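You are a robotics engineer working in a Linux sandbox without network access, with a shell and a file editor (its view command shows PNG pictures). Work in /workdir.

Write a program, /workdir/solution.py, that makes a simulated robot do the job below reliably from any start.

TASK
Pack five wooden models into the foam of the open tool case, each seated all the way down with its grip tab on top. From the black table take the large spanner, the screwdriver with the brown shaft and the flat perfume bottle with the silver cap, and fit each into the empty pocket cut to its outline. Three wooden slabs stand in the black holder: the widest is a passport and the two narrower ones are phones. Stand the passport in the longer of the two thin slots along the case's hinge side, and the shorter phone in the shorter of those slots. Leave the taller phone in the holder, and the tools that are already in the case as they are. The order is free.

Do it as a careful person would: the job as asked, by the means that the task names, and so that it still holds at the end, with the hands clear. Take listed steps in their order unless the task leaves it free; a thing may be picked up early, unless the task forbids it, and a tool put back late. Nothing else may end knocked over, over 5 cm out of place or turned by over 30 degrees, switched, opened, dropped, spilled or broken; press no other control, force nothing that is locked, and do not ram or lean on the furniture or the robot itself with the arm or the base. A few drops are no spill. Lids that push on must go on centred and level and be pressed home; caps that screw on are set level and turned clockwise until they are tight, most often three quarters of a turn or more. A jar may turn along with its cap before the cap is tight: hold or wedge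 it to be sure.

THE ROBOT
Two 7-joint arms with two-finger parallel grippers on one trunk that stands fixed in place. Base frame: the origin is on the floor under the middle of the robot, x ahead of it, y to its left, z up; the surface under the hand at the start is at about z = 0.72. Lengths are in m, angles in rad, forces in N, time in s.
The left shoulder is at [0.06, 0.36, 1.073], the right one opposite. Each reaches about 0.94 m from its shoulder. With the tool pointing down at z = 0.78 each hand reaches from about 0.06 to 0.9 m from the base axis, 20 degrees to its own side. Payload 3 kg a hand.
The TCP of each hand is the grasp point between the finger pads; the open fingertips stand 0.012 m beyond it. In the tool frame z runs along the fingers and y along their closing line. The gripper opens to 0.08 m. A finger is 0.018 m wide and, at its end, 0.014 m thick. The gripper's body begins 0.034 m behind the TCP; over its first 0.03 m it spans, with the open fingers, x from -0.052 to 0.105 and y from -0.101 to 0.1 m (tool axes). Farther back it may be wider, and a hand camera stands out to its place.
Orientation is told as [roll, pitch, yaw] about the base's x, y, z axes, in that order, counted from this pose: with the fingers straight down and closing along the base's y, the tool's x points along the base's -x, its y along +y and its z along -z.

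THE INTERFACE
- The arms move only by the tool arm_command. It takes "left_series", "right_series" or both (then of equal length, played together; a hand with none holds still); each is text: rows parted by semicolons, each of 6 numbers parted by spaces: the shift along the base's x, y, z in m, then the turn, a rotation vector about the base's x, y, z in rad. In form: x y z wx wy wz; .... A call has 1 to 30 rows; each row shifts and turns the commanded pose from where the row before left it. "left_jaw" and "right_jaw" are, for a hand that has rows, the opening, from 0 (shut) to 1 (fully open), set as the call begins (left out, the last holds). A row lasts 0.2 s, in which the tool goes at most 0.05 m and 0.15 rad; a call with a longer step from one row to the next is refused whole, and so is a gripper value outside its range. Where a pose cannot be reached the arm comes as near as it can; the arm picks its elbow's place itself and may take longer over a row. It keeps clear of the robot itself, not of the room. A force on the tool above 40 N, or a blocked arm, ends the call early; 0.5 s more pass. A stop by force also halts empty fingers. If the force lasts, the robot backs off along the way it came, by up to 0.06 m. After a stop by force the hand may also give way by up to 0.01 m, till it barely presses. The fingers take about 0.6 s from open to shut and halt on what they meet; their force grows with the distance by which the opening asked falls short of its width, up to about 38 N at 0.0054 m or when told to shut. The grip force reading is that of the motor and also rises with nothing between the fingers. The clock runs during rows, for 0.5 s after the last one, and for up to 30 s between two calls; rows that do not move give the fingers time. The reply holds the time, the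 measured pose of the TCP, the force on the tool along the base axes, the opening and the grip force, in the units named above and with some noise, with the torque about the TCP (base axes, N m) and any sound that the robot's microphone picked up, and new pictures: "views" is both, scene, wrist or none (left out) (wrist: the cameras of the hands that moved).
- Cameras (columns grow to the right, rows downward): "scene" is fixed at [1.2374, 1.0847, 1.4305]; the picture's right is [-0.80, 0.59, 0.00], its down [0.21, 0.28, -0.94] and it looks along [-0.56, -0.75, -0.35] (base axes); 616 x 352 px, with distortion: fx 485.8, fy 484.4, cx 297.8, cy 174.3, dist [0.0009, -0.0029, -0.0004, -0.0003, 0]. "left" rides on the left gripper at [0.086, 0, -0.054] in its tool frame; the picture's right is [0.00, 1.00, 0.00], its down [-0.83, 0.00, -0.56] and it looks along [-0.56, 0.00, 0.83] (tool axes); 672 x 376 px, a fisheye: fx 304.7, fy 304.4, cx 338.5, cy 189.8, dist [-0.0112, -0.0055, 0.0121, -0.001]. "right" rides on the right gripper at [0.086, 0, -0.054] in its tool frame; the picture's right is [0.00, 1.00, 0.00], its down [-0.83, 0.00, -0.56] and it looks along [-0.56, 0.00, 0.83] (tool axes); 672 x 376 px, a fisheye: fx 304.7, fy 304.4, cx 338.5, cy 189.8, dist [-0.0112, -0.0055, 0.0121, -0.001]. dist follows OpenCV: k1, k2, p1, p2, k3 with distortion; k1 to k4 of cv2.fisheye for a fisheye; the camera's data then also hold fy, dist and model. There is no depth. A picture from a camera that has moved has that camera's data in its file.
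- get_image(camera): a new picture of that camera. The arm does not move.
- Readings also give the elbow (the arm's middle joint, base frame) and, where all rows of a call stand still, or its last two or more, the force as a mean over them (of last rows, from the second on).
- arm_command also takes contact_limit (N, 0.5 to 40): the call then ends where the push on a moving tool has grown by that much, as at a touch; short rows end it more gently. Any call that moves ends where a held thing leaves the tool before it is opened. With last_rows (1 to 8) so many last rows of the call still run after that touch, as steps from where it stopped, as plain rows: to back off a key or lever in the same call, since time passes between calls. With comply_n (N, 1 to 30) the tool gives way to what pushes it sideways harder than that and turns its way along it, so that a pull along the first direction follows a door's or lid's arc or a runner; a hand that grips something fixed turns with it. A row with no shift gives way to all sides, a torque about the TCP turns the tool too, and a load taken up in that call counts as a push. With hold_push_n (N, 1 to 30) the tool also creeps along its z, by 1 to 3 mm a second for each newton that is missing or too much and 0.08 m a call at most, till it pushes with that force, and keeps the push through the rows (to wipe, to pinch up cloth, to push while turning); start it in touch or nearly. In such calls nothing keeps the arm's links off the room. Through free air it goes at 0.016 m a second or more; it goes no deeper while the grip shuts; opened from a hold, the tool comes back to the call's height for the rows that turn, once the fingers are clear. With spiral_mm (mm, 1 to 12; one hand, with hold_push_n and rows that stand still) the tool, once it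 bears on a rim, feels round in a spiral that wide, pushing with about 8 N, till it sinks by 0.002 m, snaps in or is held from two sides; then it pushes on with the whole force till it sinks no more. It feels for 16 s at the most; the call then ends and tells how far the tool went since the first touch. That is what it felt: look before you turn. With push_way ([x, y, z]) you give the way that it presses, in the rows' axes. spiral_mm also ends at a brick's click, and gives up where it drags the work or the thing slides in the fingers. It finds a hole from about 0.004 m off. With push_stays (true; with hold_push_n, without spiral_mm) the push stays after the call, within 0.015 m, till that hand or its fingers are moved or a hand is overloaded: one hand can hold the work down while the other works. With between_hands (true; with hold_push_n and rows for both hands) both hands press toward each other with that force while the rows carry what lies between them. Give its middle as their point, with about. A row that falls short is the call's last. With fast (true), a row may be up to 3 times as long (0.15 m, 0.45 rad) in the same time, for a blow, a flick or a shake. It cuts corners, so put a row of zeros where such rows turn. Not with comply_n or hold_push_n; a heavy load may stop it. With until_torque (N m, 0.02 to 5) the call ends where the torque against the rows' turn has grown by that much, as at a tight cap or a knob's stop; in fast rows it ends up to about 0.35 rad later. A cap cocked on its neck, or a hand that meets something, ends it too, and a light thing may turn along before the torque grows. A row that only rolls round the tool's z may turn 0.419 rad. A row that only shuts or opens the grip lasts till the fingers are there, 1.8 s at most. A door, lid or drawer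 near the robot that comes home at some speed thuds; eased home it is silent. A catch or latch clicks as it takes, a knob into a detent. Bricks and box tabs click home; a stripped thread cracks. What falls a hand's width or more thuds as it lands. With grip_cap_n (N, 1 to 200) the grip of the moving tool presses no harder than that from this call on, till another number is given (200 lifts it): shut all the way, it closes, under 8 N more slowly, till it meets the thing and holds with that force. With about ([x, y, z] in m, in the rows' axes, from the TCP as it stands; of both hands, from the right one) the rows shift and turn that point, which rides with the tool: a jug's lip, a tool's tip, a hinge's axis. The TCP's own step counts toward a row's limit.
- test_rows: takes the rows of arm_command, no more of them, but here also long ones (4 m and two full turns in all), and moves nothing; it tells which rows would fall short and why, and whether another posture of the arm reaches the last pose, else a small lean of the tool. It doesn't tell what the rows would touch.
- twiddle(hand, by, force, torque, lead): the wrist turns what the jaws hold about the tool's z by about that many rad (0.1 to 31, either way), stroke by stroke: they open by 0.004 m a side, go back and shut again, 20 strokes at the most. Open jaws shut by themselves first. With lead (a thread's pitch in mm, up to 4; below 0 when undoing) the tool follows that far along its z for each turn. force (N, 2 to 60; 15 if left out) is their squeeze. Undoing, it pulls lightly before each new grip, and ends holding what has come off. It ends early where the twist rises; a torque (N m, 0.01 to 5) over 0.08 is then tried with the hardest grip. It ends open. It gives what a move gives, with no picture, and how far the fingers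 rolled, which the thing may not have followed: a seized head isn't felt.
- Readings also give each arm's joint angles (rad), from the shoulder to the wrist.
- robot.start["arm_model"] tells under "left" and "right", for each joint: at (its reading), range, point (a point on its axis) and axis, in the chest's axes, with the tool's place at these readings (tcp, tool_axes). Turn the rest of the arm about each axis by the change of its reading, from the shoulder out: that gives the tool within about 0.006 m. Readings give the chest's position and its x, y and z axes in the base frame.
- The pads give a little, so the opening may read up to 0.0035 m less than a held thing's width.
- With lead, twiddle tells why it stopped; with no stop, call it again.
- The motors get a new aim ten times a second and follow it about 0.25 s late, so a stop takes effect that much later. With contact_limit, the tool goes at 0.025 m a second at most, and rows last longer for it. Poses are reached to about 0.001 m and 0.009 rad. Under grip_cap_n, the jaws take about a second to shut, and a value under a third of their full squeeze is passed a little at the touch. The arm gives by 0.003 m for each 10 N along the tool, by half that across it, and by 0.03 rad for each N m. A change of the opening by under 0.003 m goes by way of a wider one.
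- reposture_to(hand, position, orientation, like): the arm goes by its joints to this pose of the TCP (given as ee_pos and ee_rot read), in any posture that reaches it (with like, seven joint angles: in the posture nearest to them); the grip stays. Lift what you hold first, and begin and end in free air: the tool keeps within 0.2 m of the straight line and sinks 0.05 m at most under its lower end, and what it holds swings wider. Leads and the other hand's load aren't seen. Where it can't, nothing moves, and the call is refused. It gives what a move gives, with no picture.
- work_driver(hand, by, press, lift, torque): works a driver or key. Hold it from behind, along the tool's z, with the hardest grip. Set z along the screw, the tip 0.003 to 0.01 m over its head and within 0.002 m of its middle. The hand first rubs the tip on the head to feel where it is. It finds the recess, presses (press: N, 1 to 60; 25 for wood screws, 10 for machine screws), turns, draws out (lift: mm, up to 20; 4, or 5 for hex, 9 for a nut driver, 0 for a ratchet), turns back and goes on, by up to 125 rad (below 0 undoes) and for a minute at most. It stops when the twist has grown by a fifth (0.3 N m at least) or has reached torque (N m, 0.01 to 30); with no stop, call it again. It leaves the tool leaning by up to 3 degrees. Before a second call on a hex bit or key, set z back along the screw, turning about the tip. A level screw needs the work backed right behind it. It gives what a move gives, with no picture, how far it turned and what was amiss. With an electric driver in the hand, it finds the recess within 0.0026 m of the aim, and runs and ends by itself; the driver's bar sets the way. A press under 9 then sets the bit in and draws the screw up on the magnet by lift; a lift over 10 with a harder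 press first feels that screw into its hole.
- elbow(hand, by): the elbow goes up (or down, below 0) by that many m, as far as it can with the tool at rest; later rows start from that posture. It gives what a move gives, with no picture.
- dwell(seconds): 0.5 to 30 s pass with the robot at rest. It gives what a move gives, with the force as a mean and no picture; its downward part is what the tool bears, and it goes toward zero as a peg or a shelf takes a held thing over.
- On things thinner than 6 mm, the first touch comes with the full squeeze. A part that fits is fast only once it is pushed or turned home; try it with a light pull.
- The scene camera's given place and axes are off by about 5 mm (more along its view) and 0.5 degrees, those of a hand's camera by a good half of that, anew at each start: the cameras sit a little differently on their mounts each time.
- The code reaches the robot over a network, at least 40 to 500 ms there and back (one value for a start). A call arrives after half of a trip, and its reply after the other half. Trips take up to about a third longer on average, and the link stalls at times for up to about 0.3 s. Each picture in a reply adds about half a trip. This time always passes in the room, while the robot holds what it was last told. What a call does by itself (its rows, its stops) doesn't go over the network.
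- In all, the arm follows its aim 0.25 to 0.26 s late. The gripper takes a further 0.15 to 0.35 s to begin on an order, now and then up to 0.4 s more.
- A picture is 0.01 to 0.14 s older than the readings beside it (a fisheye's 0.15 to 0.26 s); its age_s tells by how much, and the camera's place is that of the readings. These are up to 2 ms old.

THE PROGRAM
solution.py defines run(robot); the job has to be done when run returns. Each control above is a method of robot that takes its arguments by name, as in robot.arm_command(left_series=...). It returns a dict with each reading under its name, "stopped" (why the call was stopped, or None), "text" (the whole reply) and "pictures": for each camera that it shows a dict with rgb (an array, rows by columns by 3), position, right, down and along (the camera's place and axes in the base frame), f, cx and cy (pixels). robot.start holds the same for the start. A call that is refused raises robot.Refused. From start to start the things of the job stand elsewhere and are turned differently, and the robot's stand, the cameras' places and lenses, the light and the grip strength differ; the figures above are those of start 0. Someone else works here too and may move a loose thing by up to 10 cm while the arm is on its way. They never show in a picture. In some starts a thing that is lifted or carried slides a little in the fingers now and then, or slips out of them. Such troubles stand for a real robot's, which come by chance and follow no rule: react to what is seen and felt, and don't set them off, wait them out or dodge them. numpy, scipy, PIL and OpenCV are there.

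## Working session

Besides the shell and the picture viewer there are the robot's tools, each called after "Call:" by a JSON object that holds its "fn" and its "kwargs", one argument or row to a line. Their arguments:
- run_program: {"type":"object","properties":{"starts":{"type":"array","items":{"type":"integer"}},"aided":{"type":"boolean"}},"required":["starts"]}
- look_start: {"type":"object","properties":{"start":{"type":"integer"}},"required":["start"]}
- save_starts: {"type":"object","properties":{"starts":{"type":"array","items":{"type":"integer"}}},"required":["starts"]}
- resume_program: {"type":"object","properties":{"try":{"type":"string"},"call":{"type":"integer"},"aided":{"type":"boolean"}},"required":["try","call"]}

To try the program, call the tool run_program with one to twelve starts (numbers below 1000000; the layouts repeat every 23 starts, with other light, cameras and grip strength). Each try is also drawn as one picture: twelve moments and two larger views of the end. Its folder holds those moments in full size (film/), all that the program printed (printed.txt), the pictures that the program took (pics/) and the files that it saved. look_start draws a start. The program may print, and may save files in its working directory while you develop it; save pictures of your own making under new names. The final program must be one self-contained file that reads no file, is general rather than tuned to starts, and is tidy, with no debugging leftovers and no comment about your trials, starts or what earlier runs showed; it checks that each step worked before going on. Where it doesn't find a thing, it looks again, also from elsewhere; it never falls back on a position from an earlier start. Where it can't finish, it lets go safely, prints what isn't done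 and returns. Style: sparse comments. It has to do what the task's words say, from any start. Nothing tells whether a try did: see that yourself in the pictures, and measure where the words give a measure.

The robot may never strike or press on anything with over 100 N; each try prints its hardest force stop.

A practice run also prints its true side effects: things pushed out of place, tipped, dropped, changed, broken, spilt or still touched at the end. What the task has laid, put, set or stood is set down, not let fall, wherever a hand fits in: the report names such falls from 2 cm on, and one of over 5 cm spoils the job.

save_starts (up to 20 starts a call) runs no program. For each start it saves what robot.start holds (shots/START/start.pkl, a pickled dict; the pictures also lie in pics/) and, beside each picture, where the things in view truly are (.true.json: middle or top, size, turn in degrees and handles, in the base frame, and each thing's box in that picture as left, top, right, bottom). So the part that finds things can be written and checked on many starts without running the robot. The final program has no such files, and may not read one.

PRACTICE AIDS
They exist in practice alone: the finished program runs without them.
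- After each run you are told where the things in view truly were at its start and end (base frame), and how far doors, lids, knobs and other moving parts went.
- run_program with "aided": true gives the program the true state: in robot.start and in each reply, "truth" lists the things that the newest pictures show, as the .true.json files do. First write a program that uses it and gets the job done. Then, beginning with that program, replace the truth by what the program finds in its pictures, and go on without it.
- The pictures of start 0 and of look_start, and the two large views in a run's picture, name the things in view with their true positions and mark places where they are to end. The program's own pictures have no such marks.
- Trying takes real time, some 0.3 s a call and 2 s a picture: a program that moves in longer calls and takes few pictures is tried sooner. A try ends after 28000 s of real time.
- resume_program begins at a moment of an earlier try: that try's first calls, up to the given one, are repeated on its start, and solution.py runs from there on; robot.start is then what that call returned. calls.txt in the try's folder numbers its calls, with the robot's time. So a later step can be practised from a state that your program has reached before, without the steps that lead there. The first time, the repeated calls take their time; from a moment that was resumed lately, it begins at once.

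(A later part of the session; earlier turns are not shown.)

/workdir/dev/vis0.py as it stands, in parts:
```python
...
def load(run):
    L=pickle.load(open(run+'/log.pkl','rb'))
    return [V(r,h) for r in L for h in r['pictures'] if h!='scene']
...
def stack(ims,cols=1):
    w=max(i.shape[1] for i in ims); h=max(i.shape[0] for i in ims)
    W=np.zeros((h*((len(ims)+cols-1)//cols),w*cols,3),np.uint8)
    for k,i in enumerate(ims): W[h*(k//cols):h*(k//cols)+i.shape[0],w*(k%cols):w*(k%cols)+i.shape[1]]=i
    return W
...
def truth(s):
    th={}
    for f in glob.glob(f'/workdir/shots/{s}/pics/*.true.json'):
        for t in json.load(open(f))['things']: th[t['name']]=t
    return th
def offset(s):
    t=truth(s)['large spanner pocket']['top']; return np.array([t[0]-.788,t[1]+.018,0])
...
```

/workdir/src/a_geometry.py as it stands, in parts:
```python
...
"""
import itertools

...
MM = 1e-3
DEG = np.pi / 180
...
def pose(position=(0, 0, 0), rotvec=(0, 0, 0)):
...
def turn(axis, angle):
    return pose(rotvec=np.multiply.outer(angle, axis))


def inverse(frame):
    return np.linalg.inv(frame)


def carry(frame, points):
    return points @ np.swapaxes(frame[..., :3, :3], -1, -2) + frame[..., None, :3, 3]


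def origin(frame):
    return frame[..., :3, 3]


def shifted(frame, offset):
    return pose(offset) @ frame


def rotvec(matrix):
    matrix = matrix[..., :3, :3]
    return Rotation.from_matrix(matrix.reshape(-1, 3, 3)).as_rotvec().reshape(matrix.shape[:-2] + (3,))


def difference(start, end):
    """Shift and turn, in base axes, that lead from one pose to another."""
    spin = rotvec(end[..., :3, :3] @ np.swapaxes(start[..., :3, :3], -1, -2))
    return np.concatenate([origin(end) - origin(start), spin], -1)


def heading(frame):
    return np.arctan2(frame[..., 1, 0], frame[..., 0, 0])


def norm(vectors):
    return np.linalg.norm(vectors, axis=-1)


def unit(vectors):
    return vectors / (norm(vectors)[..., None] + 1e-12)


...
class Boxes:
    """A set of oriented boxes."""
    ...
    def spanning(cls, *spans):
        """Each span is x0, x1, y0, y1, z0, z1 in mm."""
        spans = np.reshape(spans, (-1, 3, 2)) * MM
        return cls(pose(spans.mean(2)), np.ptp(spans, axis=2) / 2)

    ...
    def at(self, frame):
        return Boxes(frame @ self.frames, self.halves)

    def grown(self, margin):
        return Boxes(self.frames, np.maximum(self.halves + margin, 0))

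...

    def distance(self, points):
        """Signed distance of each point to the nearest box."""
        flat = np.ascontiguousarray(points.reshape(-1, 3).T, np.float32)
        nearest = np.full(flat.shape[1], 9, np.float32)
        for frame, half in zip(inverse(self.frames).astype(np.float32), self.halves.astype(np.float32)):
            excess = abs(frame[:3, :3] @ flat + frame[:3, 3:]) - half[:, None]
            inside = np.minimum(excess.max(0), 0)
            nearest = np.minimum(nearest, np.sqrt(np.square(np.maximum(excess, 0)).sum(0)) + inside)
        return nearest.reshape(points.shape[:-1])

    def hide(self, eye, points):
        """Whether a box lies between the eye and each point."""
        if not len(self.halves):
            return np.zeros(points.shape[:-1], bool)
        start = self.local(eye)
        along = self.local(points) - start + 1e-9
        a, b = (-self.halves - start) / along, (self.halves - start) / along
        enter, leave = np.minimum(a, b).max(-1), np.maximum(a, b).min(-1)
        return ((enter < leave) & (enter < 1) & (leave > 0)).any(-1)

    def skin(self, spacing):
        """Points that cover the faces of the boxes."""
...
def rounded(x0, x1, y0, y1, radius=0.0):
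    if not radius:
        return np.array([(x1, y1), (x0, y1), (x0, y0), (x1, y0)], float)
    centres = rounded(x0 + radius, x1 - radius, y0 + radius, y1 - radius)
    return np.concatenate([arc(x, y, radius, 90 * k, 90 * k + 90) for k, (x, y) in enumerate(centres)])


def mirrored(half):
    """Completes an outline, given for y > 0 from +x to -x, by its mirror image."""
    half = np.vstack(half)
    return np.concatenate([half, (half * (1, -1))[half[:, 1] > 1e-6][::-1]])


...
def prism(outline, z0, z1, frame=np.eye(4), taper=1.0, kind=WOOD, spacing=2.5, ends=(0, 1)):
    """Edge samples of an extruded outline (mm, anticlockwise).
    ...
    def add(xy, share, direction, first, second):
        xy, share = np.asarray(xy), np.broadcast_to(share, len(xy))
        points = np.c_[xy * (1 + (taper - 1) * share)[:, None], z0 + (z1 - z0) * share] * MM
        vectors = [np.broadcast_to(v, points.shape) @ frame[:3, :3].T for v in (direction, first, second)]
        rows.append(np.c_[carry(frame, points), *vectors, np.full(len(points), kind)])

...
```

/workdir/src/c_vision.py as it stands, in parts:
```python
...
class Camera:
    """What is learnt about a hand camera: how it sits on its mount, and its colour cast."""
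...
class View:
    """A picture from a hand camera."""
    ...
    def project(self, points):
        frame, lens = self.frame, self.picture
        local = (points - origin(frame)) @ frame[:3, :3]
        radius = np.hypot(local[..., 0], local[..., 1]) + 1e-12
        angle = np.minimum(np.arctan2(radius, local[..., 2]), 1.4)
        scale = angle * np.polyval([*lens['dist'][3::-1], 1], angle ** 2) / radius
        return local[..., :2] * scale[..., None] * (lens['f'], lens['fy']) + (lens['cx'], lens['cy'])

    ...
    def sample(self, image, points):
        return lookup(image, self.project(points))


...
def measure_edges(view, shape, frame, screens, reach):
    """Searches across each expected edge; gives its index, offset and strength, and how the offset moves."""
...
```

View /workdir/pics/m.png

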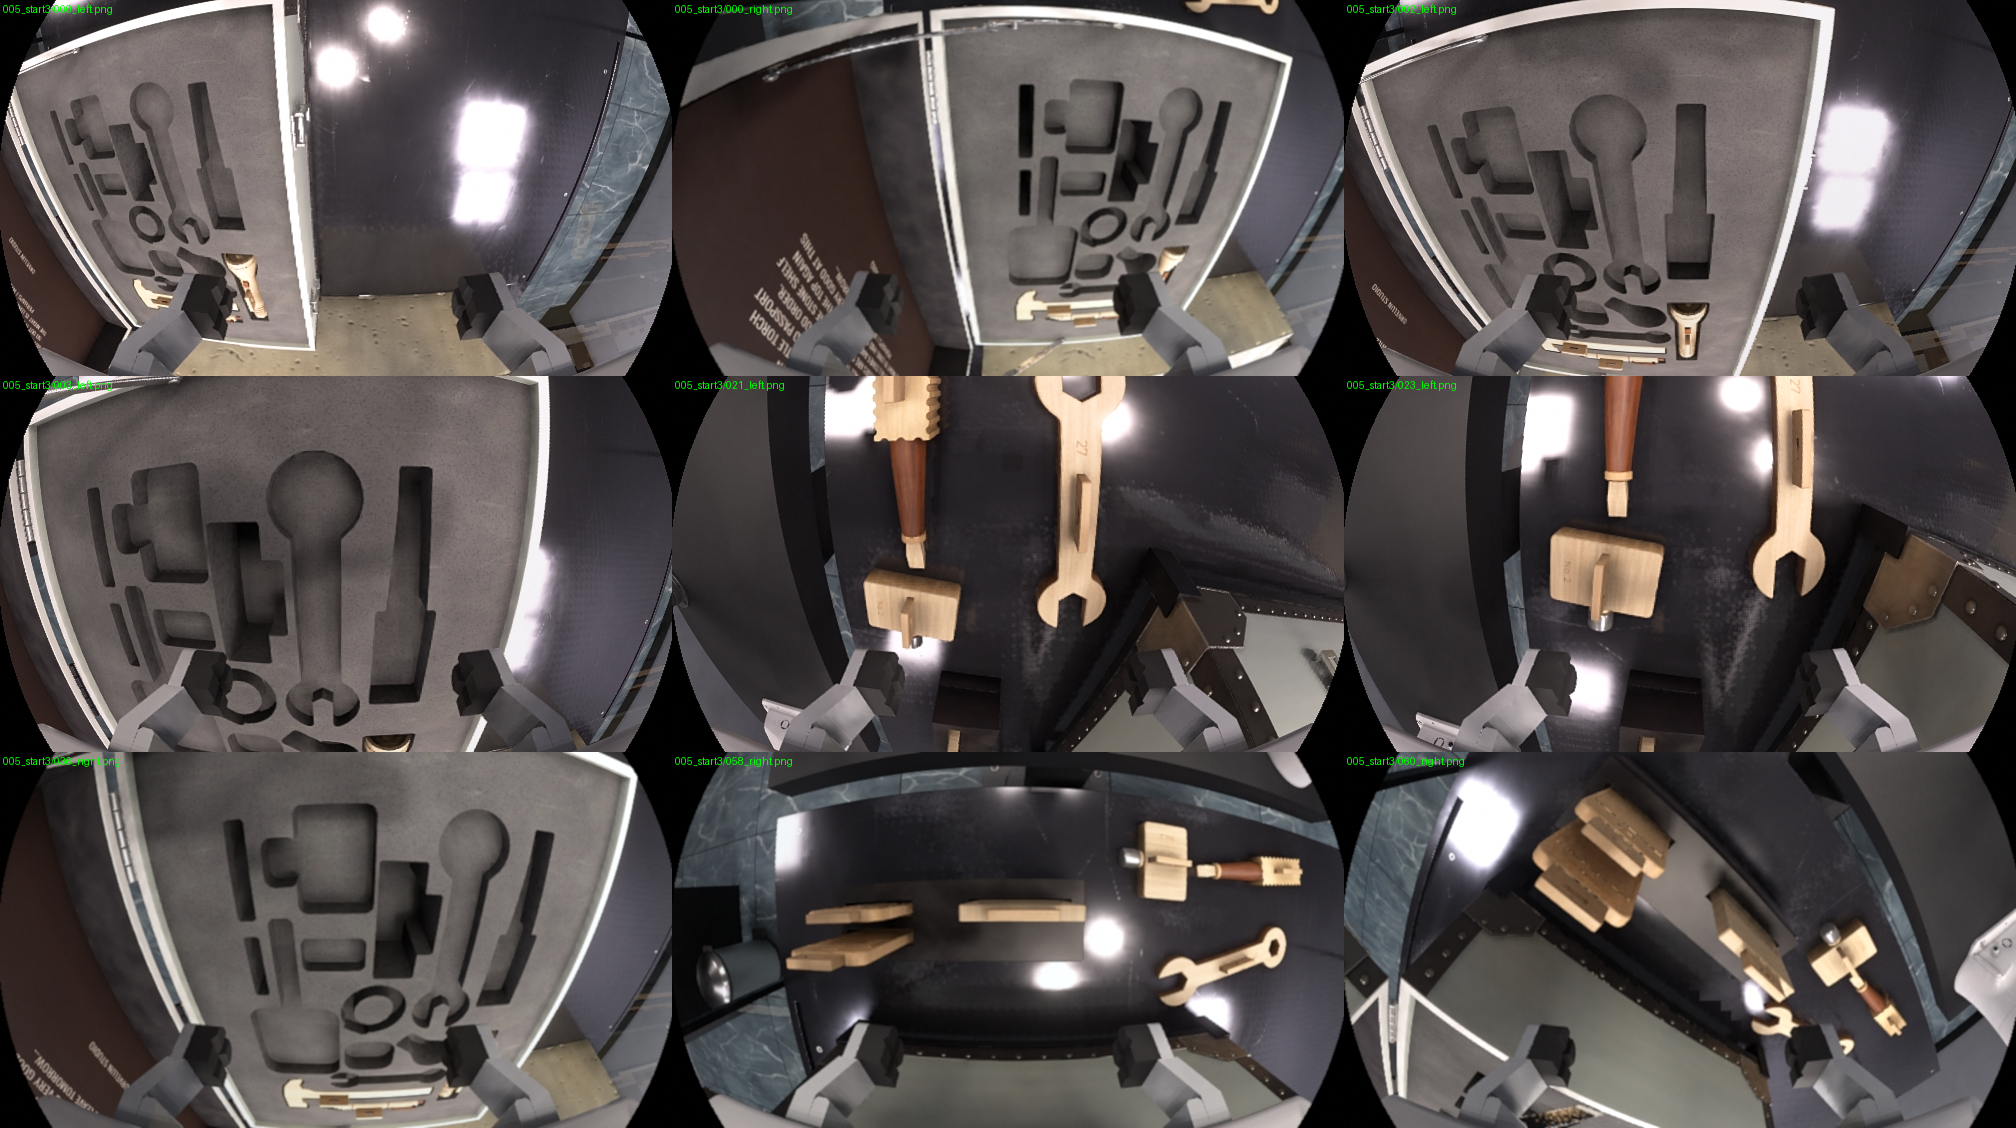

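```bash
cd /workdir && cat > src/b_models.py <<'EOF'


# ---------------------------------------------------------------- the things (mm)

ALONG_X = pose(rotvec=(0, np.pi / 2, 0))
UPRIGHT = pose(rotvec=(np.pi / 2, 0, 0))
FOAM_Z = TABLE_Z + 209 * MM
HOLDER_FLOOR_Z = TABLE_Z + 24 * MM


def placed(x, y, z, yaw=0.0):
    return pose(np.multiply((x, y, z), MM), Z * yaw * DEG)


def spanner_outline(ring, ring_radius, jaw, jaw_radius, shaft, gap, apex, flank):
    def angle(side, radius):
        return np.arcsin(side / radius) / DEG

    return mirrored([(apex, 0), (flank, gap), arc(jaw, 0, jaw_radius, angle(gap, jaw_radius), 180 - angle(shaft, jaw_radius)),
                     arc(ring, 0, ring_radius, angle(shaft, ring_radius), 180)])


class Foam:
    """The outlines of the pockets. The case's frame lies in the middle of the foam's top, with the hinge toward -y."""

    def __init__(self):
        def groove(outline, frame=np.eye(4)):
            return prism(outline, 0, 0, frame, kind=GROOVE, ends=(1,), spacing=3)

        bottle = groove(rounded(-255.9, -155.6, -100.6, -32, 9.1))
        cap = groove(rounded(-228.9, -182.6, -129.6, -90, 10.2))
        handle = groove(rounded(-151.4, 0, -131.9, -107, 8.7))
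        mirror = groove(rounded(-32.3, 114.2, -174.5, -64.1, 22.8))
        self.solid = Boxes()
        self.edges = np.concatenate([
            groove(spanner_outline(-98.5, 35.7, 99.6, 37.1, 19, 10.2, 89.1, 96), placed(-124.4, 58.4, 0, 0.63)),
            groove(mirrored([(111.4, 11.7), (-4.3, 17.4), (-4.3, 26.2), (-111.3, 26.2)]), placed(-137, 131.3, 0, 180)),
            groove(np.array([(-207.1, -29), (-77.3, -29), (-77.3, 15.1), (-108.1, 15.1), (-108.1, 32.2), (-176.1, 32.2),
                             (-176.1, 15.1), (-207.1, 15.1)])),
            bottle[(bottle[:, 1] > -0.095) | (abs(bottle[:, 0] + 0.2065) > 0.0285)],
            cap[cap[:, 1] < -0.108],
            handle[handle[:, 0] < -0.038],
            mirror[(mirror[:, 0] > -0.025) | (abs(mirror[:, 1] + 0.12) > 0.018)],
            groove(rounded(-128.9, -88.1, -101.9, -37.4, 8.2)),
            groove(rounded(-247.3, -149.2, -160.8, -142.2)),
            groove(rounded(-131.1, -52.8, -159.2, -142.6)),
            groove(rounded(32.6, 101.2, -57.9, 10.6, 21.4))])


def bar(start, end, half):
    start, end = np.multiply(start, MM), np.multiply(end, MM)
    along = unit(end - start)
    frame = pose((start + end) / 2, unit(np.cross(Z, along)) * np.arccos(along[2]))
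    return Boxes(frame, (half * MM, half * MM, norm(end - start) / 2))


FOAM = Foam()
CASE = (Boxes.spanning((-342, 342, -258, 244, -163, 0), (-342, -327, -258, 244, 0, 13), (-342, 342, 229, 244, 0, 13),
                       (-342, 342, -262, -243, 0, 13), (-215, 215, 244, 264, -90, 10), (20, 342, -200, 190, 0, 25),
                       (-352, -290, 192, 254, -209, -100), (-352, -290, -268, -206, -209, -100))
        + Boxes.spanning((-346, 346, -140, 0, 0, 510)).at(placed(0, -262, 13) @ turn(X, 4 * DEG))
        + bar((-324, -45, 0), (-324, -298, 197), 10))
GLASS = Boxes.spanning((-400, 420, 925, 945, -209, 305), (-400, 420, -415, -395, -209, 305))
TABLE_TOP = Boxes.spanning((-650, 420, -390, 930, -300, 100))
TABLE = Boxes(pose((0, 0, TABLE_Z - 0.5)), (3, 3, 0.5))
TRUNK = Boxes.spanning((-130, 10, -70, 70, 600, 1800), (-60, 145, 275, 445, 600, 1150), (-60, 145, -445, -275, 600, 1150))


class Model:
    """A wooden model: x runs along its grip tab, and z up from its underside."""

    def __init__(self, name, edges, body, tab, seat=None):
        self.name, self.seat = name, seat
        self.tab = np.reshape(tab, (3, 2)) * MM
        self.height = self.tab[2, 1]
        self.slab = self.height > 0.1
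        self.edges = np.concatenate([*edges, prism(rounded(*tab[:4]), *tab[4:], ends=(1,))])
        self.bulk = Boxes.spanning(*body, tab)
        self.solid = self.bulk.grown(-MM)
        self.points = self.bulk.skin(14 * MM)
        self.pose = None


def spanner():
    hexagon = np.array([(15.8 * np.cos(a) - 98.5, 15.8 * np.sin(a)) for a in np.arange(6) * -60 * DEG])
    edges = [prism(spanner_outline(-98.5, 32, 100.7, 33.6, 15.2, 13.8, 85.5, 94.6), 0, 15), prism(hexagon, 0, 15, ends=(1,))]
    plan = [(-83, 86, -15, 15), (-129, -114, -12, 12), (-122, -75, 13, 23), (-122, -75, -23, -13), (-110, -87, 13, 31),
            (-110, -87, -31, -13), (76, 126, 14, 23), (76, 126, -23, -14), (88, 113, 14, 32), (88, 113, -32, -14)]
    return Model('large spanner', edges, [(*p, 0, 15) for p in plan], (-28.2, 28.2, -3.3, 3.3, 15, 37),
                 placed(-124.9, 58.4, -17, 0.63))


def screwdriver():
    edges = [prism(rounded(-108.5, -7.6, -20.4, 20.4), 0, 31.3), prism(rounded(84, 108.4, -7.5, 7.5), 14, 17, ends=(1,)),
             prism(arc(0, 0, 14.1), -5, 76, placed(0, 0, 15.9) @ ALONG_X, taper=0.657, ends=())]
    body = [(-108.5, -7.6, -20.4, 20.4, 0, 31.3), (-8, 36, -10, 10, 6, 26), (36, 82, -8, 8, 8, 24), (82, 108.4, -7.5, 7.5, 12, 17)]
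    return Model('screwdriver', edges, body, (-89, -36, -3.3, 3.3, 31.3, 53), placed(-137, 131.3, -31, 180))


def bottle():
    axis = placed(0, 0, 11) @ ALONG_X
    edges = [prism(rounded(-41.5, 19.8, -46.8, 46.8, 5.3), 0, 22), prism(arc(0, 0, 10.1), 19.8, 24.9, axis, ends=(1,)),
             prism(arc(0, 0, 11.5), 26, 44.5, axis, kind=METAL, ends=(1,))]
    body = [(-41.5, 19.8, -46.8, 46.8, 0, 22), (19.8, 44.5, -8.5, 8.5, 2.5, 19.5)]
    return Model('perfume bottle', edges, body, (-33.9, 15.5, -1.4, 5.2, 22, 48), placed(-205.8, -77.1, -25, -90))


def slab(name, width, thickness, height, radius, tab, seat=None):
    w, t, top = width / 2, thickness / 2, height - 21
    edges = [prism(rounded(-w, w, 0, top, radius), -t, t, UPRIGHT)]
    return Model(name, edges, [(-w, w, -t, t, 0, top)], (-tab / 2, tab / 2, -3.3, 3.3, top, height), seat)


def gripper_boxes(opening):
    gap = opening / 2 / MM
    finger = np.array([(-9, 9, gap, gap + 15, -7, 12), (-10, 10, gap + 5, gap + 21, -16, -5), (-11, 11, gap + 9, gap + 27, -36, -14)])
    other = finger[:, [0, 1, 3, 2, 4, 5]] * (1, 1, -1, -1, 1, 1)
    return Boxes.spanning(*finger, *other, (-24, 24, -101, 101, -50, -34), (-32, 32, -102, 102, -100, -45))


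FITTINGS = Boxes.spanning((66, 110, -18, 18, -88, -42), (32, 70, -14, 14, -100, -62), (-52, -32, -15, 15, -75, -38),
                          (-44, 44, -95, 95, -145, -100))
EOF
python - <<'EOF'
import sys; sys.path.insert(0,'dev')
from vis0 import *
th=truth(0)
for k,v in th.items(): print(k,{a:b for a,b in v.items() if a not in('name','box')})
EOF
cat runs/005_start3/printed.txt | cut -c1-190 | head -30
```

```text
large wooden spanner {'centre': [0.441, 0.346, 0.738], 'size': [0.261, 0.067, 0.037], 'yaw': -92.0, 'tilt': 0, 'foot_top_z': [0.72, 0.757]}
large spanner pocket {'top': [0.788, -0.018, 0.912], 'size': [0.268, 0.074], 'yaw': 1.0}
wooden screwdriver {'centre': [0.318, 0.253, 0.746], 'size': [0.217, 0.041, 0.053], 'yaw': -70.0, 'tilt': 0, 'foot_top_z': [0.72, 0.773]}
screwdriver pocket {'top': [0.776, 0.055, 0.898], 'size': [0.223, 0.052], 'yaw': 180.0}
wooden passport {'centre': [0.408, -0.113, 0.817], 'size': [0.092, 0.012, 0.147], 'yaw': -90.0, 'tilt': 0, 'foot_top_z': [0.744, 0.891]}
small wooden phone {'centre': [0.408, -0.256, 0.818], 'size': [0.072, 0.01, 0.149], 'yaw': -90.0, 'tilt': 0, 'foot_top_z': [0.744, 0.893]}
wooden perfume bottle {'centre': [0.349, 0.058, 0.744], 'size': [0.048, 0.094, 0.083], 'yaw': -73.0, 'tilt': 90, 'foot_top_z': [0.72, 0.768]}
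perfume pocket {'top': [0.706, -0.158, 0.904], 'size': [0.097, 0.1], 'yaw': -90.0}
near stay link {'centre': [0.592, -0.316, 1.077], 'handles': [[0.592, -0.279, 1.046]], 'moves': 'turns', 'axis': [1.0, 0.0, 0.0], 'pivot': [0.59, -0.26, 1.03], 'now': -0.0, 'shut_open': [0.0, 178.0]}
near stay arm {'centre': [0.588, -0.194, 0.982], 'moves': 'turns', 'axis': [-1.0, 0.0, 0.0], 'pivot': [0.59, -0.127, 0.934], 'now': -0.0, 'shut_open': [-4.0, 175.0]}
near case latch {'centre': [0.733, 0.176, 0.888], 'handles': [[0.733, 0.17, 0.861]], 'moves': 'turns', 'axis': [-1.0, 0.0, 0.0], 'pivot': [0.733, 0.174, 0.918], 'now': 176.0, 'shut_open': [0.0, 176.0]}
large wooden phone {'centre': [0.436, -0.256, 0.832], 'size': [0.072, 0.01, 0.177], 'yaw': -90.0, 'tilt': 0, 'foot_top_z': [0.744, 0.921]}
slotted holder {'centre': [0.42, -0.18, 0.759], 'size': [0.259, 0.08, 0.079], 'yaw': -90.0, 'tilt': 0, 'foot_top_z': [0.72, 0.799]}
right [ 0.4 -0.4  1.2] err [163.  117.1  18.6] [0.06 0.   0.92] stopped in row 4 (right hand): the force on the tool passed its limit at 40 N (the readings are from after the stop); the comm
left [0.62 0.05 1.12] err [-1.8 -0.4  2.1] [0. 0. 0.] None [0.316, 0.258, 0.22, 1.604, -0.058, 1.285, 0.543] 3.2
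left [0.68 0.   1.08] err [ 1.5  0.1 -1.2] [ 0.  -0.1  0. ] None [0.398, 0.887, 0.22, 0.679, -0.033, 1.812, 0.553] 5.2
left [0.72 0.04 1.1 ] err [-0.2 -0.3  0.1] [ 0.28 -0.12  0.02] None [0.276, 0.649, 0.288, 1.073, -0.18, 1.442, -0.255] 7.4
left [0.72 0.04 1.08] err [ 0.6 -0.1 -1. ] [-0.2   0.51  0.08] None [0.309, 0.759, 0.335, 0.939, -0.367, 1.576, -0.984] 9.7
left [ 0.66 -0.06  1.07] err [-0.6  2.3  0.9] [ 0.11 -0.29 -0.13] None [0.332, 0.648, 0.421, 1.182, -0.26, 1.358, -0.843] 11.3
left [0.72 0.   1.09] err [ 0.6 -2.6  0.3] [ 0.06 -0.06  0.13] None [0.23, 0.895, 0.536, 0.731, -0.241, 1.621, -1.772] 13.5
left [0.74 0.   1.09] err [-18.1  -0.5  -0.3] [ 3.91 -7.65 30.35] None [0.304, 1.019, 0.499, 0.478, -0.232, 1.761, -1.878] 14.6
left [0.7 0.  1.1] err [ 0.2  0.5 -1. ] [ 0.11  0.23 -0.01] None [0.309, 0.663, 0.33, 1.061, -0.202, 1.45, -0.972] 17.0
left [ 0.66 -0.05  1.1 ] err [-1.3 -0.5  1. ] [-0.11  0.   -0.11] None [0.52, 0.597, 0.122, 1.138, -0.068, 1.408, 0.63] 20.5
left [ 0.68 -0.03  1.1 ] err [ 0.6  0.6 -0.7] [-0.08  0.08 -0.02] None [0.56, 0.63, 0.0, 1.084, 0.002, 1.428, 1.346] 22.7
left [ 0.68 -0.03  1.08] err [ 0.5 -0.7  0. ] [-0.01  0.   -0.02] None [0.513, 0.55, -0.012, 1.297, 0.271, 1.222, 1.813] 24.8
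left [0.6  0.1  1.15] err [ 0.6  0.9 -0.2] [ 0.11 -0.11  0.  ] None [0.384, 0.119, 0.068, 1.716, -0.009, 1.307, 0.452] 28.1
left [0.45 0.2  1.1 ] err [-1.9  0.2 -2. ] [ 0.   -0.11  0.  ] None [0.351, -0.412, 0.037, 2.426, 0.016, 1.126, 0.377] 30.1
left [0.38 0.2  0.93] err [ 2.3 -1.5  0.2] [ 0.    0.23 -0.11] None [0.382, -0.148, 0.024, 2.601, 0.164, 1.021, 0.295] 32.1
left [0.38 0.2  0.9 ] err [-0.6  1.5  2.7] [-0.03  0.17  0.19] None [0.508, -0.244, -0.052, 2.855, -0.023, 0.532, -0.916] 35.4
left [0.36 0.12 0.9 ] err [-0.4 -2.9 -0.6] [-0.04 -0.29  0.08] None [0.565, -0.101, 0.15, 2.676, -0.15, 0.703, -0.56] 37.0
left [0.36 0.1  0.92] err [ 0.7  2.1 -0.7] [ 0.07  0.09 -0.35] None [0.672, -0.178, 0.038, 2.726, 0.01, 0.597, -1.573] 39.5
left [0.36 0.1  0.92] err [0.  0.2 1.1] [ 0.03 -0.11  0.32] None [0.565, -0.227, 0.169, 2.829, 0.243, 0.379, -0.525] 42.3
left [0.36 0.05 1.  ] err [ 0.5 -0.4  0.1] [0.29 0.17 0.17] None [0.689, -0.311, 0.093, 2.642, 0.202, 0.679, -0.763] 44.0
left [0.36 0.1  0.95] err [-1.   0.5 -0.4] [-0.   -0.08 -0.17] None [0.476, -0.066, 0.136, 2.452, 0.279, 1.136, 0.44] 47.2
left [0.33 0.15 0.92] err [ 2.  -0.2 -1.5] [ 0.24 -0.27  0.1 ] None [0.344, -0.356, 0.363, 2.885, 0.211, 0.602, 1.559] 50.1
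left [0.33 0.2  0.9 ] err [-0.9  1.6  1. ] [-0.2   0.11 -0.01] None [0.349, -0.41, 0.218, 3.023, 0.534, 0.483, 1.655] 51.9
left [0.45 0.3  1.15] err [0.6 0.8 1.6] [-0.11  0.11 -0.29] None [0.351, -0.524, -0.168, 2.374, -0.086, 1.288, 0.225] 55.4
left [0.4  0.5  1.15] err [-0.8 -1.9 -0.7] [ 0.11 -0.17  0.23] None [0.171, -0.691, -0.443, 2.445, -0.286, 1.344, -0.112] 57.6
right [ 0.5  -0.15  1.2 ] err [-0.7  0.1  1.8] [ 0.23 -0.29  0.12] None [0.201, -0.246, 0.218, 2.0, 0.054, 1.377, 0.4] 59.4
right [ 0.66 -0.14  1.12] err [ 0.2 -1.2  0. ] [-0.11  0.29 -0.4 ] None [0.178, 0.262, 0.195, 1.6, -0.052, 1.29, 0.389] 61.3
right [ 0.74 -0.17  1.07] err [ 0.8 -0.4  0.1] [ 0.17 -0.1   0.36] None [0.169, 0.806, 0.166, 0.831, -0.042, 1.759, 0.29] 63.0
right [ 0.78 -0.17  1.06] err [-0.5  0.5 -0.7] [ 0.    0.23 -0.11] None [0.169, 0.691, 0.145, 1.093, -0.093, 1.368, 0.302] 64.5
right [ 0.74 -0.12  1.08] err [-0.6  0.2  0.3] [-0.16 -0.41  0.03] None [0.147, 0.579, 0.279, 1.237, -0.161, 1.339, -0.367] 66.8
```

```bash
cd /workdir && cat > src/d_arm.py <<'EOF'


# ---------------------------------------------------------------- planning

DOWN = turn(Y, np.pi)
WIDE = 0.08
TRAVEL_MARGIN = 18 * MM


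def facing(yaw, tilt):
    """Tool orientation; at yaw 0 the camera is nearest the robot, and a positive tilt points the fingers away from it."""
    return turn(Z, yaw) @ turn(Y, -np.asarray(tilt, float)) @ DOWN


def spread(poses, step, angle):
    """Poses at even steps along straight lines through the given ones, without the first."""
    poses = np.asarray(poses)
    legs = difference(poses[:-1], poses[1:])
    reached = np.r_[0, np.cumsum(np.maximum(norm(legs[:, :3]) / step, norm(legs[:, 3:]) / angle) + 1e-9)]
    places = np.linspace(0, reached[-1], int(reached[-1] * 0.999) + 2)[1:]
    leg = np.clip(np.searchsorted(reached, places) - 1, 0, len(legs) - 1)
    part = legs[leg] * ((places - reached[leg]) / np.diff(reached)[leg])[:, None]
    result = pose(rotvec=part[:, 3:]) @ poses[leg]
    result[:, :3, 3] = origin(poses[leg]) + part[:, :3]
    return result


def sweep(start, end, positions, shares, long_way):
    """Poses that turn from start to end about the vertical, the short or the long way round."""
    yaw = (heading(end[..., 1:]) - heading(start[..., 1:]) + np.pi) % (2 * np.pi) - np.pi
    lean = rotvec(turn(Z, -yaw) @ end @ inverse(start))
    yaw = yaw - np.where(yaw > 0, 2, -2) * np.pi * long_way
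    poses = turn(Z, shares * yaw[..., None]) @ pose(rotvec=shares[..., None] * lean[..., None, :]) @ start
    poses[..., :3, 3] = positions
    return poses


@functools.cache
def hand_points(opening, fine):
    """Points on the hand, each with the room it needs."""
    gripper = gripper_boxes(opening)
    fingers = Boxes(gripper.frames[:6], gripper.halves[:6]).skin(8 * MM if fine else 30 * MM)
    body = (Boxes(gripper.frames[6:], gripper.halves[6:]) + FITTINGS).skin(14 * MM if fine else 32 * MM)
    return np.concatenate([fingers, body]), np.r_[np.full(len(fingers), 2 * MM), np.full(len(body), 6 * MM)]


def hand_room(tools, opening, obstacles, fine=True):
    points, needs = hand_points(round(opening, 3), fine)
    return (obstacles.distance(carry(tools, points)) - needs).min(-1)


class Kinematics:
    """One arm as its controller moves it: along straight lines, with the least joint motion."""

    def __init__(self, model, chest):
        self.rest = np.array(model['at'])
        self.low, self.high = np.transpose(model['range'])
        self.low[3] = 0.6
        self.axes = unit(np.array(model['axis']) @ chest[:3, :3].T)
        self.points = carry(chest, np.array(model['point']))
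        self.twists = np.zeros((7, 4, 4))
        self.twists[:, :3, :3] = np.cross(np.eye(3), self.axes[:, None])
        self.twists[:, :3, 3] = np.cross(self.points, self.axes)
        self.home = pose(model['tcp'])
        self.home[:3, :3] = Rotation.from_matrix(np.transpose(model['tool_axes'])).as_matrix()
        self.home = chest @ self.home
        shoulder, upper, elbow, wrist, flange = self.points[[1, 2, 3, 5, 6]]
        forearm = self.axes[4] * np.sign(self.axes[4] @ (wrist - elbow))
        side, back = self.axes[5], -self.home[:3, 2]
        balls = [(2, shoulder + s * (upper - shoulder), 0.075) for s in (0.45, 0.75)]
        balls += [(2, elbow + s * self.axes[3], 0.075) for s in (-0.045, 0.045)]
        balls += [(4, wrist - s * forearm, 0.068) for s in (0.36, 0.3, 0.24, 0.18)]
        balls += [(4, wrist - s * forearm + 0.075 * side, 0.048) for s in (0.17, 0.12, 0.06)]
        balls += [(4, wrist + 0.075 * side, 0.062), (5, wrist, 0.062)]
        balls += [(5, flange + s * back, 0.06) for s in (0.065, 0.1, 0.135)]
        self.ball_links, self.balls, self.radii = (np.array(column) for column in zip(*balls))

    def links(self, joints):
        angles = (joints - self.rest)[..., None, None]
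        steps = np.eye(4) + np.sin(angles) * self.twists + (1 - np.cos(angles)) * (self.twists @ self.twists)
        return np.stack(list(itertools.accumulate(np.moveaxis(steps, -3, 0), np.matmul)), -3)

    def ball_places(self, joints):
        return carry(self.links(joints)[..., self.ball_links, :, :], self.balls[:, None])[..., 0, :]

    def boxes(self, joints):
        links = Boxes(pose(self.ball_places(joints)), np.outer(self.radii, (1, 1, 1)))
        return links + Boxes.spanning((-52, 110, -102, 102, -145, 12)).at(self.links(joints)[6] @ self.home)

    def room(self, joints, obstacles):
        return (obstacles.distance(self.ball_places(joints)) - self.radii - 6 * MM).min(-1)

    def follow(self, joints, ways):
        """The joints along each way (ways by steps), and how far they stay from their limits."""
        joints = np.broadcast_to(joints, (len(ways), 7))
        trace, misses = [], []
        for goals in np.moveaxis(ways, 1, 0):
            for _ in range(3):
                links = self.links(joints)
                tool = links[:, 6] @ self.home
                axes = (links[..., :3, :3] @ self.axes[..., None])[..., 0]
                levers = origin(tool)[:, None] - carry(links, self.points[:, None])[..., 0, :]
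                jacobian = np.concatenate([np.cross(axes, levers), axes], -1)
                error = difference(tool, goals)
                gram = np.swapaxes(jacobian, 1, 2) @ jacobian + 1e-4 * np.eye(6)
                step = (jacobian @ np.linalg.solve(gram, error[..., None]))[..., 0]
                joints = joints + step / np.maximum(1, abs(step).max(1, keepdims=True) / 0.4)
            trace.append(joints)
            misses.append(norm(error))
        trace = np.stack(trace, 1)
        play = np.minimum(trace - self.low, self.high - trace).min(-1)
        return trace, np.where(np.stack(misses, 1) < 0.02, play, -1)

    def posture(self, tools):
        """The joints with which each pose is naturally reached, and their play."""
        shares = np.linspace(0, 1, 9)[1:]
        both = np.concatenate([tools, tools])
        positions = origin(self.home) + shares[:, None] * (origin(both) - origin(self.home))[:, None]
        trace, play = self.follow(self.rest, sweep(self.home, both, positions, shares, np.arange(len(both)) >= len(tools)))
        best = play[:, -1].reshape(2, -1).argmax(0) * len(tools) + np.arange(len(tools))
        return trace[best, -1], play[best, -1]

    def line(self, joints, poses, opening, obstacles, play=0.03):
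        """The joints at the end of straight moves through these poses, if the arm and the hand can make them."""
        way = spread(poses, 0.01, 0.05)
        (trace,), (plays,) = self.follow(joints, way[None])
        if plays.min() > play and min(self.room(trace, obstacles).min(), hand_room(way, opening, obstacles + TRUNK).min()) > 0:
            return trace[-1]

    def route(self, joints, start, end, opening, obstacles, load=np.zeros((0, 3)), play=0.1, tries=3):
        """A clear way through the air and the joints at its end, or None. The load's points are in the tool's frame."""
        a, b = origin(start), origin(end)
        random = np.random.default_rng(0)
        for attempt in range(tries):
            if attempt:
                count = 60
                middle = (a + b) / 2 + random.normal(0, 0.12, (count, 3)) - 0.05 * X
                middle[:, 2] = max(a[2], b[2]) + random.uniform(-0.03, 0.2, count)
                rise, share = random.uniform(-0.3, 1.3, (2, count, 1)).clip(0, 1), random.uniform(-0.3, 1.3, count).clip(0, 1)
            else:
                height, rise = np.array(list(itertools.product((0, 0.04, 0.09, 0.15), (0, 0.6, 1)))).T
                middle = np.c_[np.tile((a + b)[:2] / 2, (len(height), 1)), max(a[2], b[2]) + height]
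                middle[0] = (a + b) / 2
                rise, share = np.array([rise, rise])[..., None], np.full(len(height), 0.5)
            ends = [p + Z * r * np.maximum(middle[:, 2:] - p[2], 0) for p, r in zip((a, b), rise)]
            places = np.stack(np.broadcast_arrays(a, ends[0], middle, ends[1], b), 1)
            knots = np.dstack([places, np.stack(np.broadcast_arrays(0, 0, share, 1, 1), 1)])
            knots, long_way = np.concatenate([knots, knots]), np.arange(2 * len(knots)) >= len(knots)
            angle = norm(difference(start, end)[3:])
            legs = np.diff(knots, axis=1)
            legs[..., 3] *= 0.15 * np.where(long_way, 2 * np.pi - angle, angle)[:, None]
            reached = np.cumsum(np.c_[np.zeros(len(knots)), norm(legs) + 1e-9], 1)
            dense = np.array([[np.interp(np.linspace(0, r[-1], 41), r, column) for column in k.T] for r, k in zip(reached, knots)])
            ways = sweep(start, end, np.swapaxes(dense[:, :3], 1, 2), dense[:, 3], long_way)
            trace, plays = self.follow(joints, ways)
            able = np.flatnonzero((plays.min(1) > np.minimum(play, plays[:, 0] - 0.02)) & (plays[:, -1] > play))
            if not len(able):
                continue
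            ways, trace, length = ways[able], trace[able], reached[able, -1]
            room = np.minimum(self.room(trace, obstacles), hand_room(ways, opening, obstacles + TRUNK, fine=False))
            if len(load):
                room = np.minimum(room, (obstacles + TRUNK).distance(carry(ways, load)).min(-1))
            gone = np.linspace(0, 1, 41) * length[:, None]
            needed = np.minimum(room[:, :1] + 0.15 * gone, room[:, -1:].clip(4 * MM) + 0.15 * gone[:, ::-1]) - 3 * MM
            cost = length + 3 * (0.05 - room[:, 4:-4].min(1)).clip(0) + 0.1 * abs(trace[:, -1, 2])
            cost[(room < np.minimum(needed, TRAVEL_MARGIN)).any(1)] = np.inf
            if cost.min() < np.inf:
                return ways[cost.argmin()], trace[cost.argmin(), -1]


class Grips:
    """The ways to hold a model by its tab: across it or by its ends, with the hand leaning about the closing line."""

    def __init__(self, model):
        length, thickness, _ = np.ptp(model.tab, axis=1)
        rows = []
        for quarter, tilt, slide, depth in itertools.product(range(4), np.arange(-45, 46, 5) * DEG, (0, -1, 1), (16 * MM, 12 * MM)):
            by_ends = quarter % 2
            if by_ends and slide:
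                continue
            hold = facing(quarter * np.pi / 2, tilt)
            middle = np.r_[model.tab[:2].mean(1) + (slide * (length / 2 - 12 * MM), 0), model.height - depth / 2]
            rise = 12 * MM * np.cos(tilt) + 9 * MM * abs(np.sin(tilt)) - depth / 2
            hold[:3, 3] = middle + hold[:3, 2] * rise / hold[2, 2]
            width = length if by_ends else thickness
            cost = (tilt / 0.6) ** 2 + 1.5 * by_ends + 0.5 * abs(slide) + 0.6 * (depth < 15 * MM)
            rows.append((hold, width, round(width + (16 if by_ends else 24) * MM, 3), cost))
        self.holds, self.widths, self.openings, self.costs = (np.array(column) for column in zip(*rows))

    def strain(self, kinematics, frame, rise, obstacles, among):
        """For each grip, how awkward it is with the model at this pose and lifted from it; infinite if impossible."""
        cost = np.full(len(self.holds), np.inf)
        index = np.flatnonzero(among)
        if not len(index):
            return cost
        tools = frame @ self.holds[index]
        joints, play = kinematics.posture(tools)
        lifted, lifted_play = kinematics.follow(joints, shifted(tools, rise * Z)[:, None].repeat(2, 1))
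        play = np.minimum(play, lifted_play[:, -1])
        room = np.minimum(kinematics.room(joints, obstacles), kinematics.room(lifted[:, -1], obstacles))
        for opening in np.unique(self.openings):
            chosen = (self.openings[index] == opening) & (play > 0.12) & (room > 0)
            if chosen.any():
                hand = hand_room(tools[chosen], opening, obstacles + TRUNK)
                bulk = np.minimum(room[chosen], hand_room(tools[chosen], -1, obstacles))
                tight = (1 - bulk / 0.02).clip(0) ** 2 + (1 - play[chosen] / 0.45).clip(0) * 2
                cost[index[chosen]] = np.where(hand > 0, tight, np.inf)
        return cost
EOF
sed -i 's/^import itertools/import functools\nimport itertools/' src/a_geometry.py
```

```text
(no output)
```

```bash
cd /workdir && python - <<'EOF'
import re
s=open('src/d_arm.py').read()
a=s.index('@functools.cache'); b=s.index('class Kinematics')
s=s[:a]+'''@functools.cache
def hand_points(opening, fine):
    gripper = gripper_boxes(opening)
    fingers = Boxes(gripper.frames[:6], gripper.halves[:6])
    body = Boxes(gripper.frames[6:], gripper.halves[6:]) + FITTINGS
    return fingers.skin(8 * MM if fine else 30 * MM), body.skin(14 * MM if fine else 32 * MM)


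def hand_room(tools, opening, obstacles, fine=True):
    """The room to spare round the hand. In fine work the fingers need little of it."""
    fingers, body = (obstacles.distance(carry(tools, points)).min(-1) for points in hand_points(round(opening, 3), fine))
    return np.minimum((fingers - 2 * MM) * (8 if fine else 1), body - 6 * MM)


'''+s[b:]
a=s.index("                hand = hand_room(tools[chosen]"); 
s=s[:a]+'''                spare = np.minimum(room[chosen], hand_room(tools[chosen], opening, obstacles + TRUNK))
                tight = 2 * (1 - spare / 0.016).clip(0) ** 2 + 2 * (1 - play[chosen] / 0.45).clip(0)
                cost[index[chosen]] = np.where(spare > 0, tight, np.inf)
        return cost
'''
open('src/d_arm.py','w').write(s)

s=open('src/a_geometry.py').read()
a=s.index("    def distance(self, points):"); b=s.index("    def hide(self")
s=s[:a]+'''    def distance(self, points, cap=0.16):
        """Signed distance of each point to the nearest box, up to the cap."""
        flat = np.ascontiguousarray(points.reshape(-1, 3).T, np.float32)
        nearest = np.full(flat.shape[1], cap, np.float32)
        extents = (abs(self.frames[:, :3, :3]) @ self.halves[..., None])[..., 0] + cap
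        near = ((origin(self.frames) + extents > flat.min(1)) & (origin(self.frames) - extents < flat.max(1))).all(1)
        for frame, half in zip(inverse(self.frames[near]).astype(np.float32), self.halves[near].astype(np.float32)):
            excess = abs(frame[:3, :3] @ flat + frame[:3, 3:]) - half[:, None]
            inside = np.minimum(excess.max(0), 0)
            nearest = np.minimum(nearest, np.sqrt(np.square(np.maximum(excess, 0)).sum(0)) + inside)
        return nearest.reshape(points.shape[:-1])

'''+s[b:]
open('src/a_geometry.py','w').write(s)
EOF
cat >> src/c_vision.py <<'EOF'


CELL = 4 * MM


def search(field, points, weights, region, yaws, count):
    """The level poses in a region (x0, x1, y0, y1) at which the weighted points gather most of the field."""
    xs, ys = np.arange(*region[:2], CELL), np.arange(*region[2:], CELL)
    half = int(norm(points[:, :2]).max() / CELL) + 2
    scores = np.zeros((len(yaws), len(xs), len(ys)), np.float32)
    for z in np.unique(points[:, 2]):
        layer = field(np.stack(np.broadcast_arrays(xs[:, None], ys, z), -1)).astype(np.float32)
        level = points[:, 2] == z
        for score, yaw in zip(scores, yaws):
            cells = np.round(carry(turn(Z, yaw), points[level])[:, :2] / CELL).astype(int) + half
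            kernel = np.zeros((2 * half + 1,) * 2, np.float32)
            np.add.at(kernel, tuple(cells.T), weights[level])
            score += cv2.filter2D(layer, -1, kernel, borderType=cv2.BORDER_CONSTANT)
    found = []
    for _ in range(count):
        k, i, j = np.unravel_index(scores.argmax(), scores.shape)
        found.append((scores[k, i, j], pose((xs[i], ys[j], 0), Z * yaws[k])))
        scores[np.cos(yaws - yaws[k]) > 0.85, max(i - 4, 0):i + 5, max(j - 4, 0):j + 5] = -1
    return found


def find_case(views):
    """The rough pose of the case, from the pattern of its dark pockets, or None."""
    def relief(points):
        total, seen = 0, 0
        for view in views:
            shade, shows = np.log(view.sample(view.grey, points) + 10), view.shows(points)
            total = total + shows * np.clip((shade - cv2.GaussianBlur(shade, (0, 0), 3)) / 0.08, -1, 1)
            seen = seen + shows
        return total / np.maximum(seen, 1)

    rims, outward = FOAM.edges[:, :3] + FOAM_Z * Z, FOAM.edges[:, 9:12] * 5 * MM
    points = np.concatenate([rims + outward, rims - outward]).round(6)
    weights = np.repeat([1, -1], len(rims)) / (2 * len(rims))
    (score, frame), = search(relief, points, weights, (0.35, 1.3, -0.7, 0.7), np.arange(-30, 31, 2) * DEG, 1)
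    return shifted(frame, FOAM_Z * Z) if score > 0.15 else None


def woodiness(views, screens):
    """A field that is 1 where every view that shows the place sees wood, and 0 where one does not."""
    masks = [np.clip((view.wood / (view.rgb[..., 0] + 40) - 0.09) / 0.07, 0, 1) for view in views]

    def field(points):
        least = np.full(points.shape[:-1], 2.0)
        for view, mask in zip(views, masks):
            least = np.where(view.shows(points, screens), np.minimum(least, view.sample(mask, points)), least)
        return np.where(least > 1, 0.15, least)

    return field


def candidates(model, views, screens, region, rest):
    """Rough poses at which the model, lying as `rest` puts it at the origin, would explain the wood that is seen."""
    bulk = model.bulk.at(rest)
    heights = carry(rest, model.points)[:, 2]
    low, high = heights.min(), heights.max()
    levels = [high - 0.045, high - 0.01] if high - low > 0.06 else [low + 0.25 * (high - low), high - 0.008]
    span = np.arange(-0.15, 0.15, CELL / 2)
    points = np.stack(np.meshgrid(span, span, [*levels, high + 0.012]), -1).reshape(-1, 3)
    gap = bulk.distance(points)
    inside, around = gap < MM, (gap > 5 * MM) & (gap < 15 * MM)
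    weights = inside / inside.sum() - 0.8 * around / around.sum()
    yaws = np.arange(0, 180 if model.slab and rest[2, 2] > 0.9 else 360, 6) * DEG
    found = search(woodiness(views, screens), points[weights != 0], weights[weights != 0], region, yaws, 5)
    return [(score, frame @ rest) for score, frame in found if score > 0.2]
EOF
cat > dev/build.py <<'EOF'
import glob,sys
src=''.join(open(f).read() for f in sorted(glob.glob('/workdir/src/*.py')))
if len(sys.argv)>1: src+='\n\n'+''.join(open('/workdir/dev/'+f+'.py').read() for f in sys.argv[1:])
open('/workdir/solution.py','w').write(src)
EOF
cat > dev/lib.py <<'EOF'
import glob,pickle,json,time,sys
for f in sorted(glob.glob('/workdir/src/*.py')): exec(compile(open(f).read(),f,'exec'))
np.set_printoptions(suppress=True,linewidth=170,precision=2)
sys.path.insert(0,'/workdir/dev')
from vis0 import stack,save,truth,offset
def toolpose(r,h):
    T=pose(r[h+'_ee_pos']); T[:3,:3]=Rotation.from_euler('xyz',r[h+'_ee_rot']).as_matrix()@np.diag([-1.,1,-1]); return T
def loadviews(run):
    cams={h:Camera() for h in('left','right')}; out=[]
    for r in pickle.load(open(run+'/log.pkl','rb')):
        for h in r['pictures']:
            if h!='scene':
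                v=View(r['pictures'][h],toolpose(r,h),r[h+'_width'],cams[h]); v.h=h; out.append(v)
    return cams,out
def draw(v,shape,T,k=2,screens=Boxes(),reach=2,im=None):
    if im is None: im=cv2.resize(v.picture['rgb'],None,fx=k,fy=k,interpolation=cv2.INTER_CUBIC)
    i,f,s,p,g=measure_edges(v,shape,T,screens,reach)
    for u,a,b in zip((v.project(p)+.5)*k-.5,f,s):
        cv2.circle(im,tuple(np.round(u*8).astype(int)),6,(0,255,0) if abs(a)<1 and b>1.5 else (255,0,0),-1,cv2.LINE_AA,3)
    return im
def start(s): return pickle.load(open(f'/workdir/shots/{s}/start.pkl','rb'))
def show(T): return '(%.1f %.1f %.1f | %.2f %.2f %.2f)'%(*origin(T)*1e3,*Rotation.from_matrix(T[:3,:3]).as_euler('xyz')/DEG)
EOF
cat > dev/t9.py <<'EOF'
from lib import *
import lib
real=search
def spy(*a):
    r=real(*a[:-1],2); print('   scores',[round(float(x[0]),3) for x in r],end=' '); return r[:1]
lib.search=spy
for s in range(23):
    st=start(s); vs=[View(st['pictures'][h],toolpose(st,h),.08,Camera()) for h in('left','right')]
    t=time.time(); c=find_case(vs); print(s,None if c is None else show(shifted(c,-offset(s)-[.913,-.077,0])),round(time.time()-t,2))
EOF
cd dev && python t9.py
```

```text
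   scores [0.433, 0.197] 0 (-3.0 5.0 929.0 | 0.00 0.00 0.00) 0.88
   scores [0.615, 0.324] 1 (-9.0 -3.0 929.0 | 0.00 0.00 0.00) 0.66
   scores [0.516, 0.224] 2 (-3.0 1.0 929.0 | 0.00 0.00 0.00) 0.75
   scores [0.812, 0.338] 3 (-1.0 1.0 929.0 | 0.00 0.00 0.00) 0.69
   scores [0.664, 0.298] 4 (-5.0 1.0 929.0 | 0.00 0.00 0.00) 0.75
   scores [0.518, 0.233] 5 (-3.0 -1.0 929.0 | 0.00 0.00 0.00) 0.68
   scores [0.753, 0.35] 6 (1.0 -1.0 929.0 | 0.00 0.00 0.00) 0.68
   scores [0.597, 0.216] 7 (1.0 -3.0 929.0 | 0.00 0.00 0.00) 0.63
   scores [0.734, 0.336] 8 (-5.0 5.0 929.0 | 0.00 0.00 0.00) 0.65
   scores [0.58, 0.327] 9 (1.0 -1.0 929.0 | 0.00 0.00 0.00) 0.71
   scores [0.519, 0.283] 10 (1.0 -3.0 929.0 | 0.00 0.00 0.00) 0.64
   scores [0.744, 0.376] 11 (-1.0 1.0 929.0 | 0.00 0.00 0.00) 0.64
   scores [0.731, 0.346] 12 (-1.0 1.0 929.0 | 0.00 0.00 0.00) 0.76
   scores [0.624, 0.345] 13 (-9.0 -3.0 929.0 | 0.00 0.00 0.00) 0.81
   scores [0.513, 0.227] 14 (-1.0 1.0 929.0 | 0.00 0.00 0.00) 0.67
   scores [0.612, 0.316] 15 (-1.0 -3.0 929.0 | 0.00 0.00 0.00) 0.69
   scores [0.791, 0.357] 16 (-5.0 -3.0 929.0 | 0.00 0.00 0.00) 0.78
   scores [0.677, 0.308] 17 (-5.0 1.0 929.0 | 0.00 0.00 0.00) 0.72
   scores [0.622, 0.296] 18 (-3.0 -5.0 929.0 | 0.00 0.00 0.00) 0.72
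   scores [0.505, 0.202] 19 (-5.0 -3.0 929.0 | 0.00 0.00 -2.00) 0.82
   scores [0.64, 0.284] 20 (-5.0 1.0 929.0 | 0.00 0.00 0.00) 0.78
   scores [0.749, 0.361] 21 (-5.0 3.0 929.0 | 0.00 0.00 0.00) 0.76
   scores [0.407, 0.257] 22 (-3.0 7.0 929.0 | 0.00 0.00 0.00) 0.65
```

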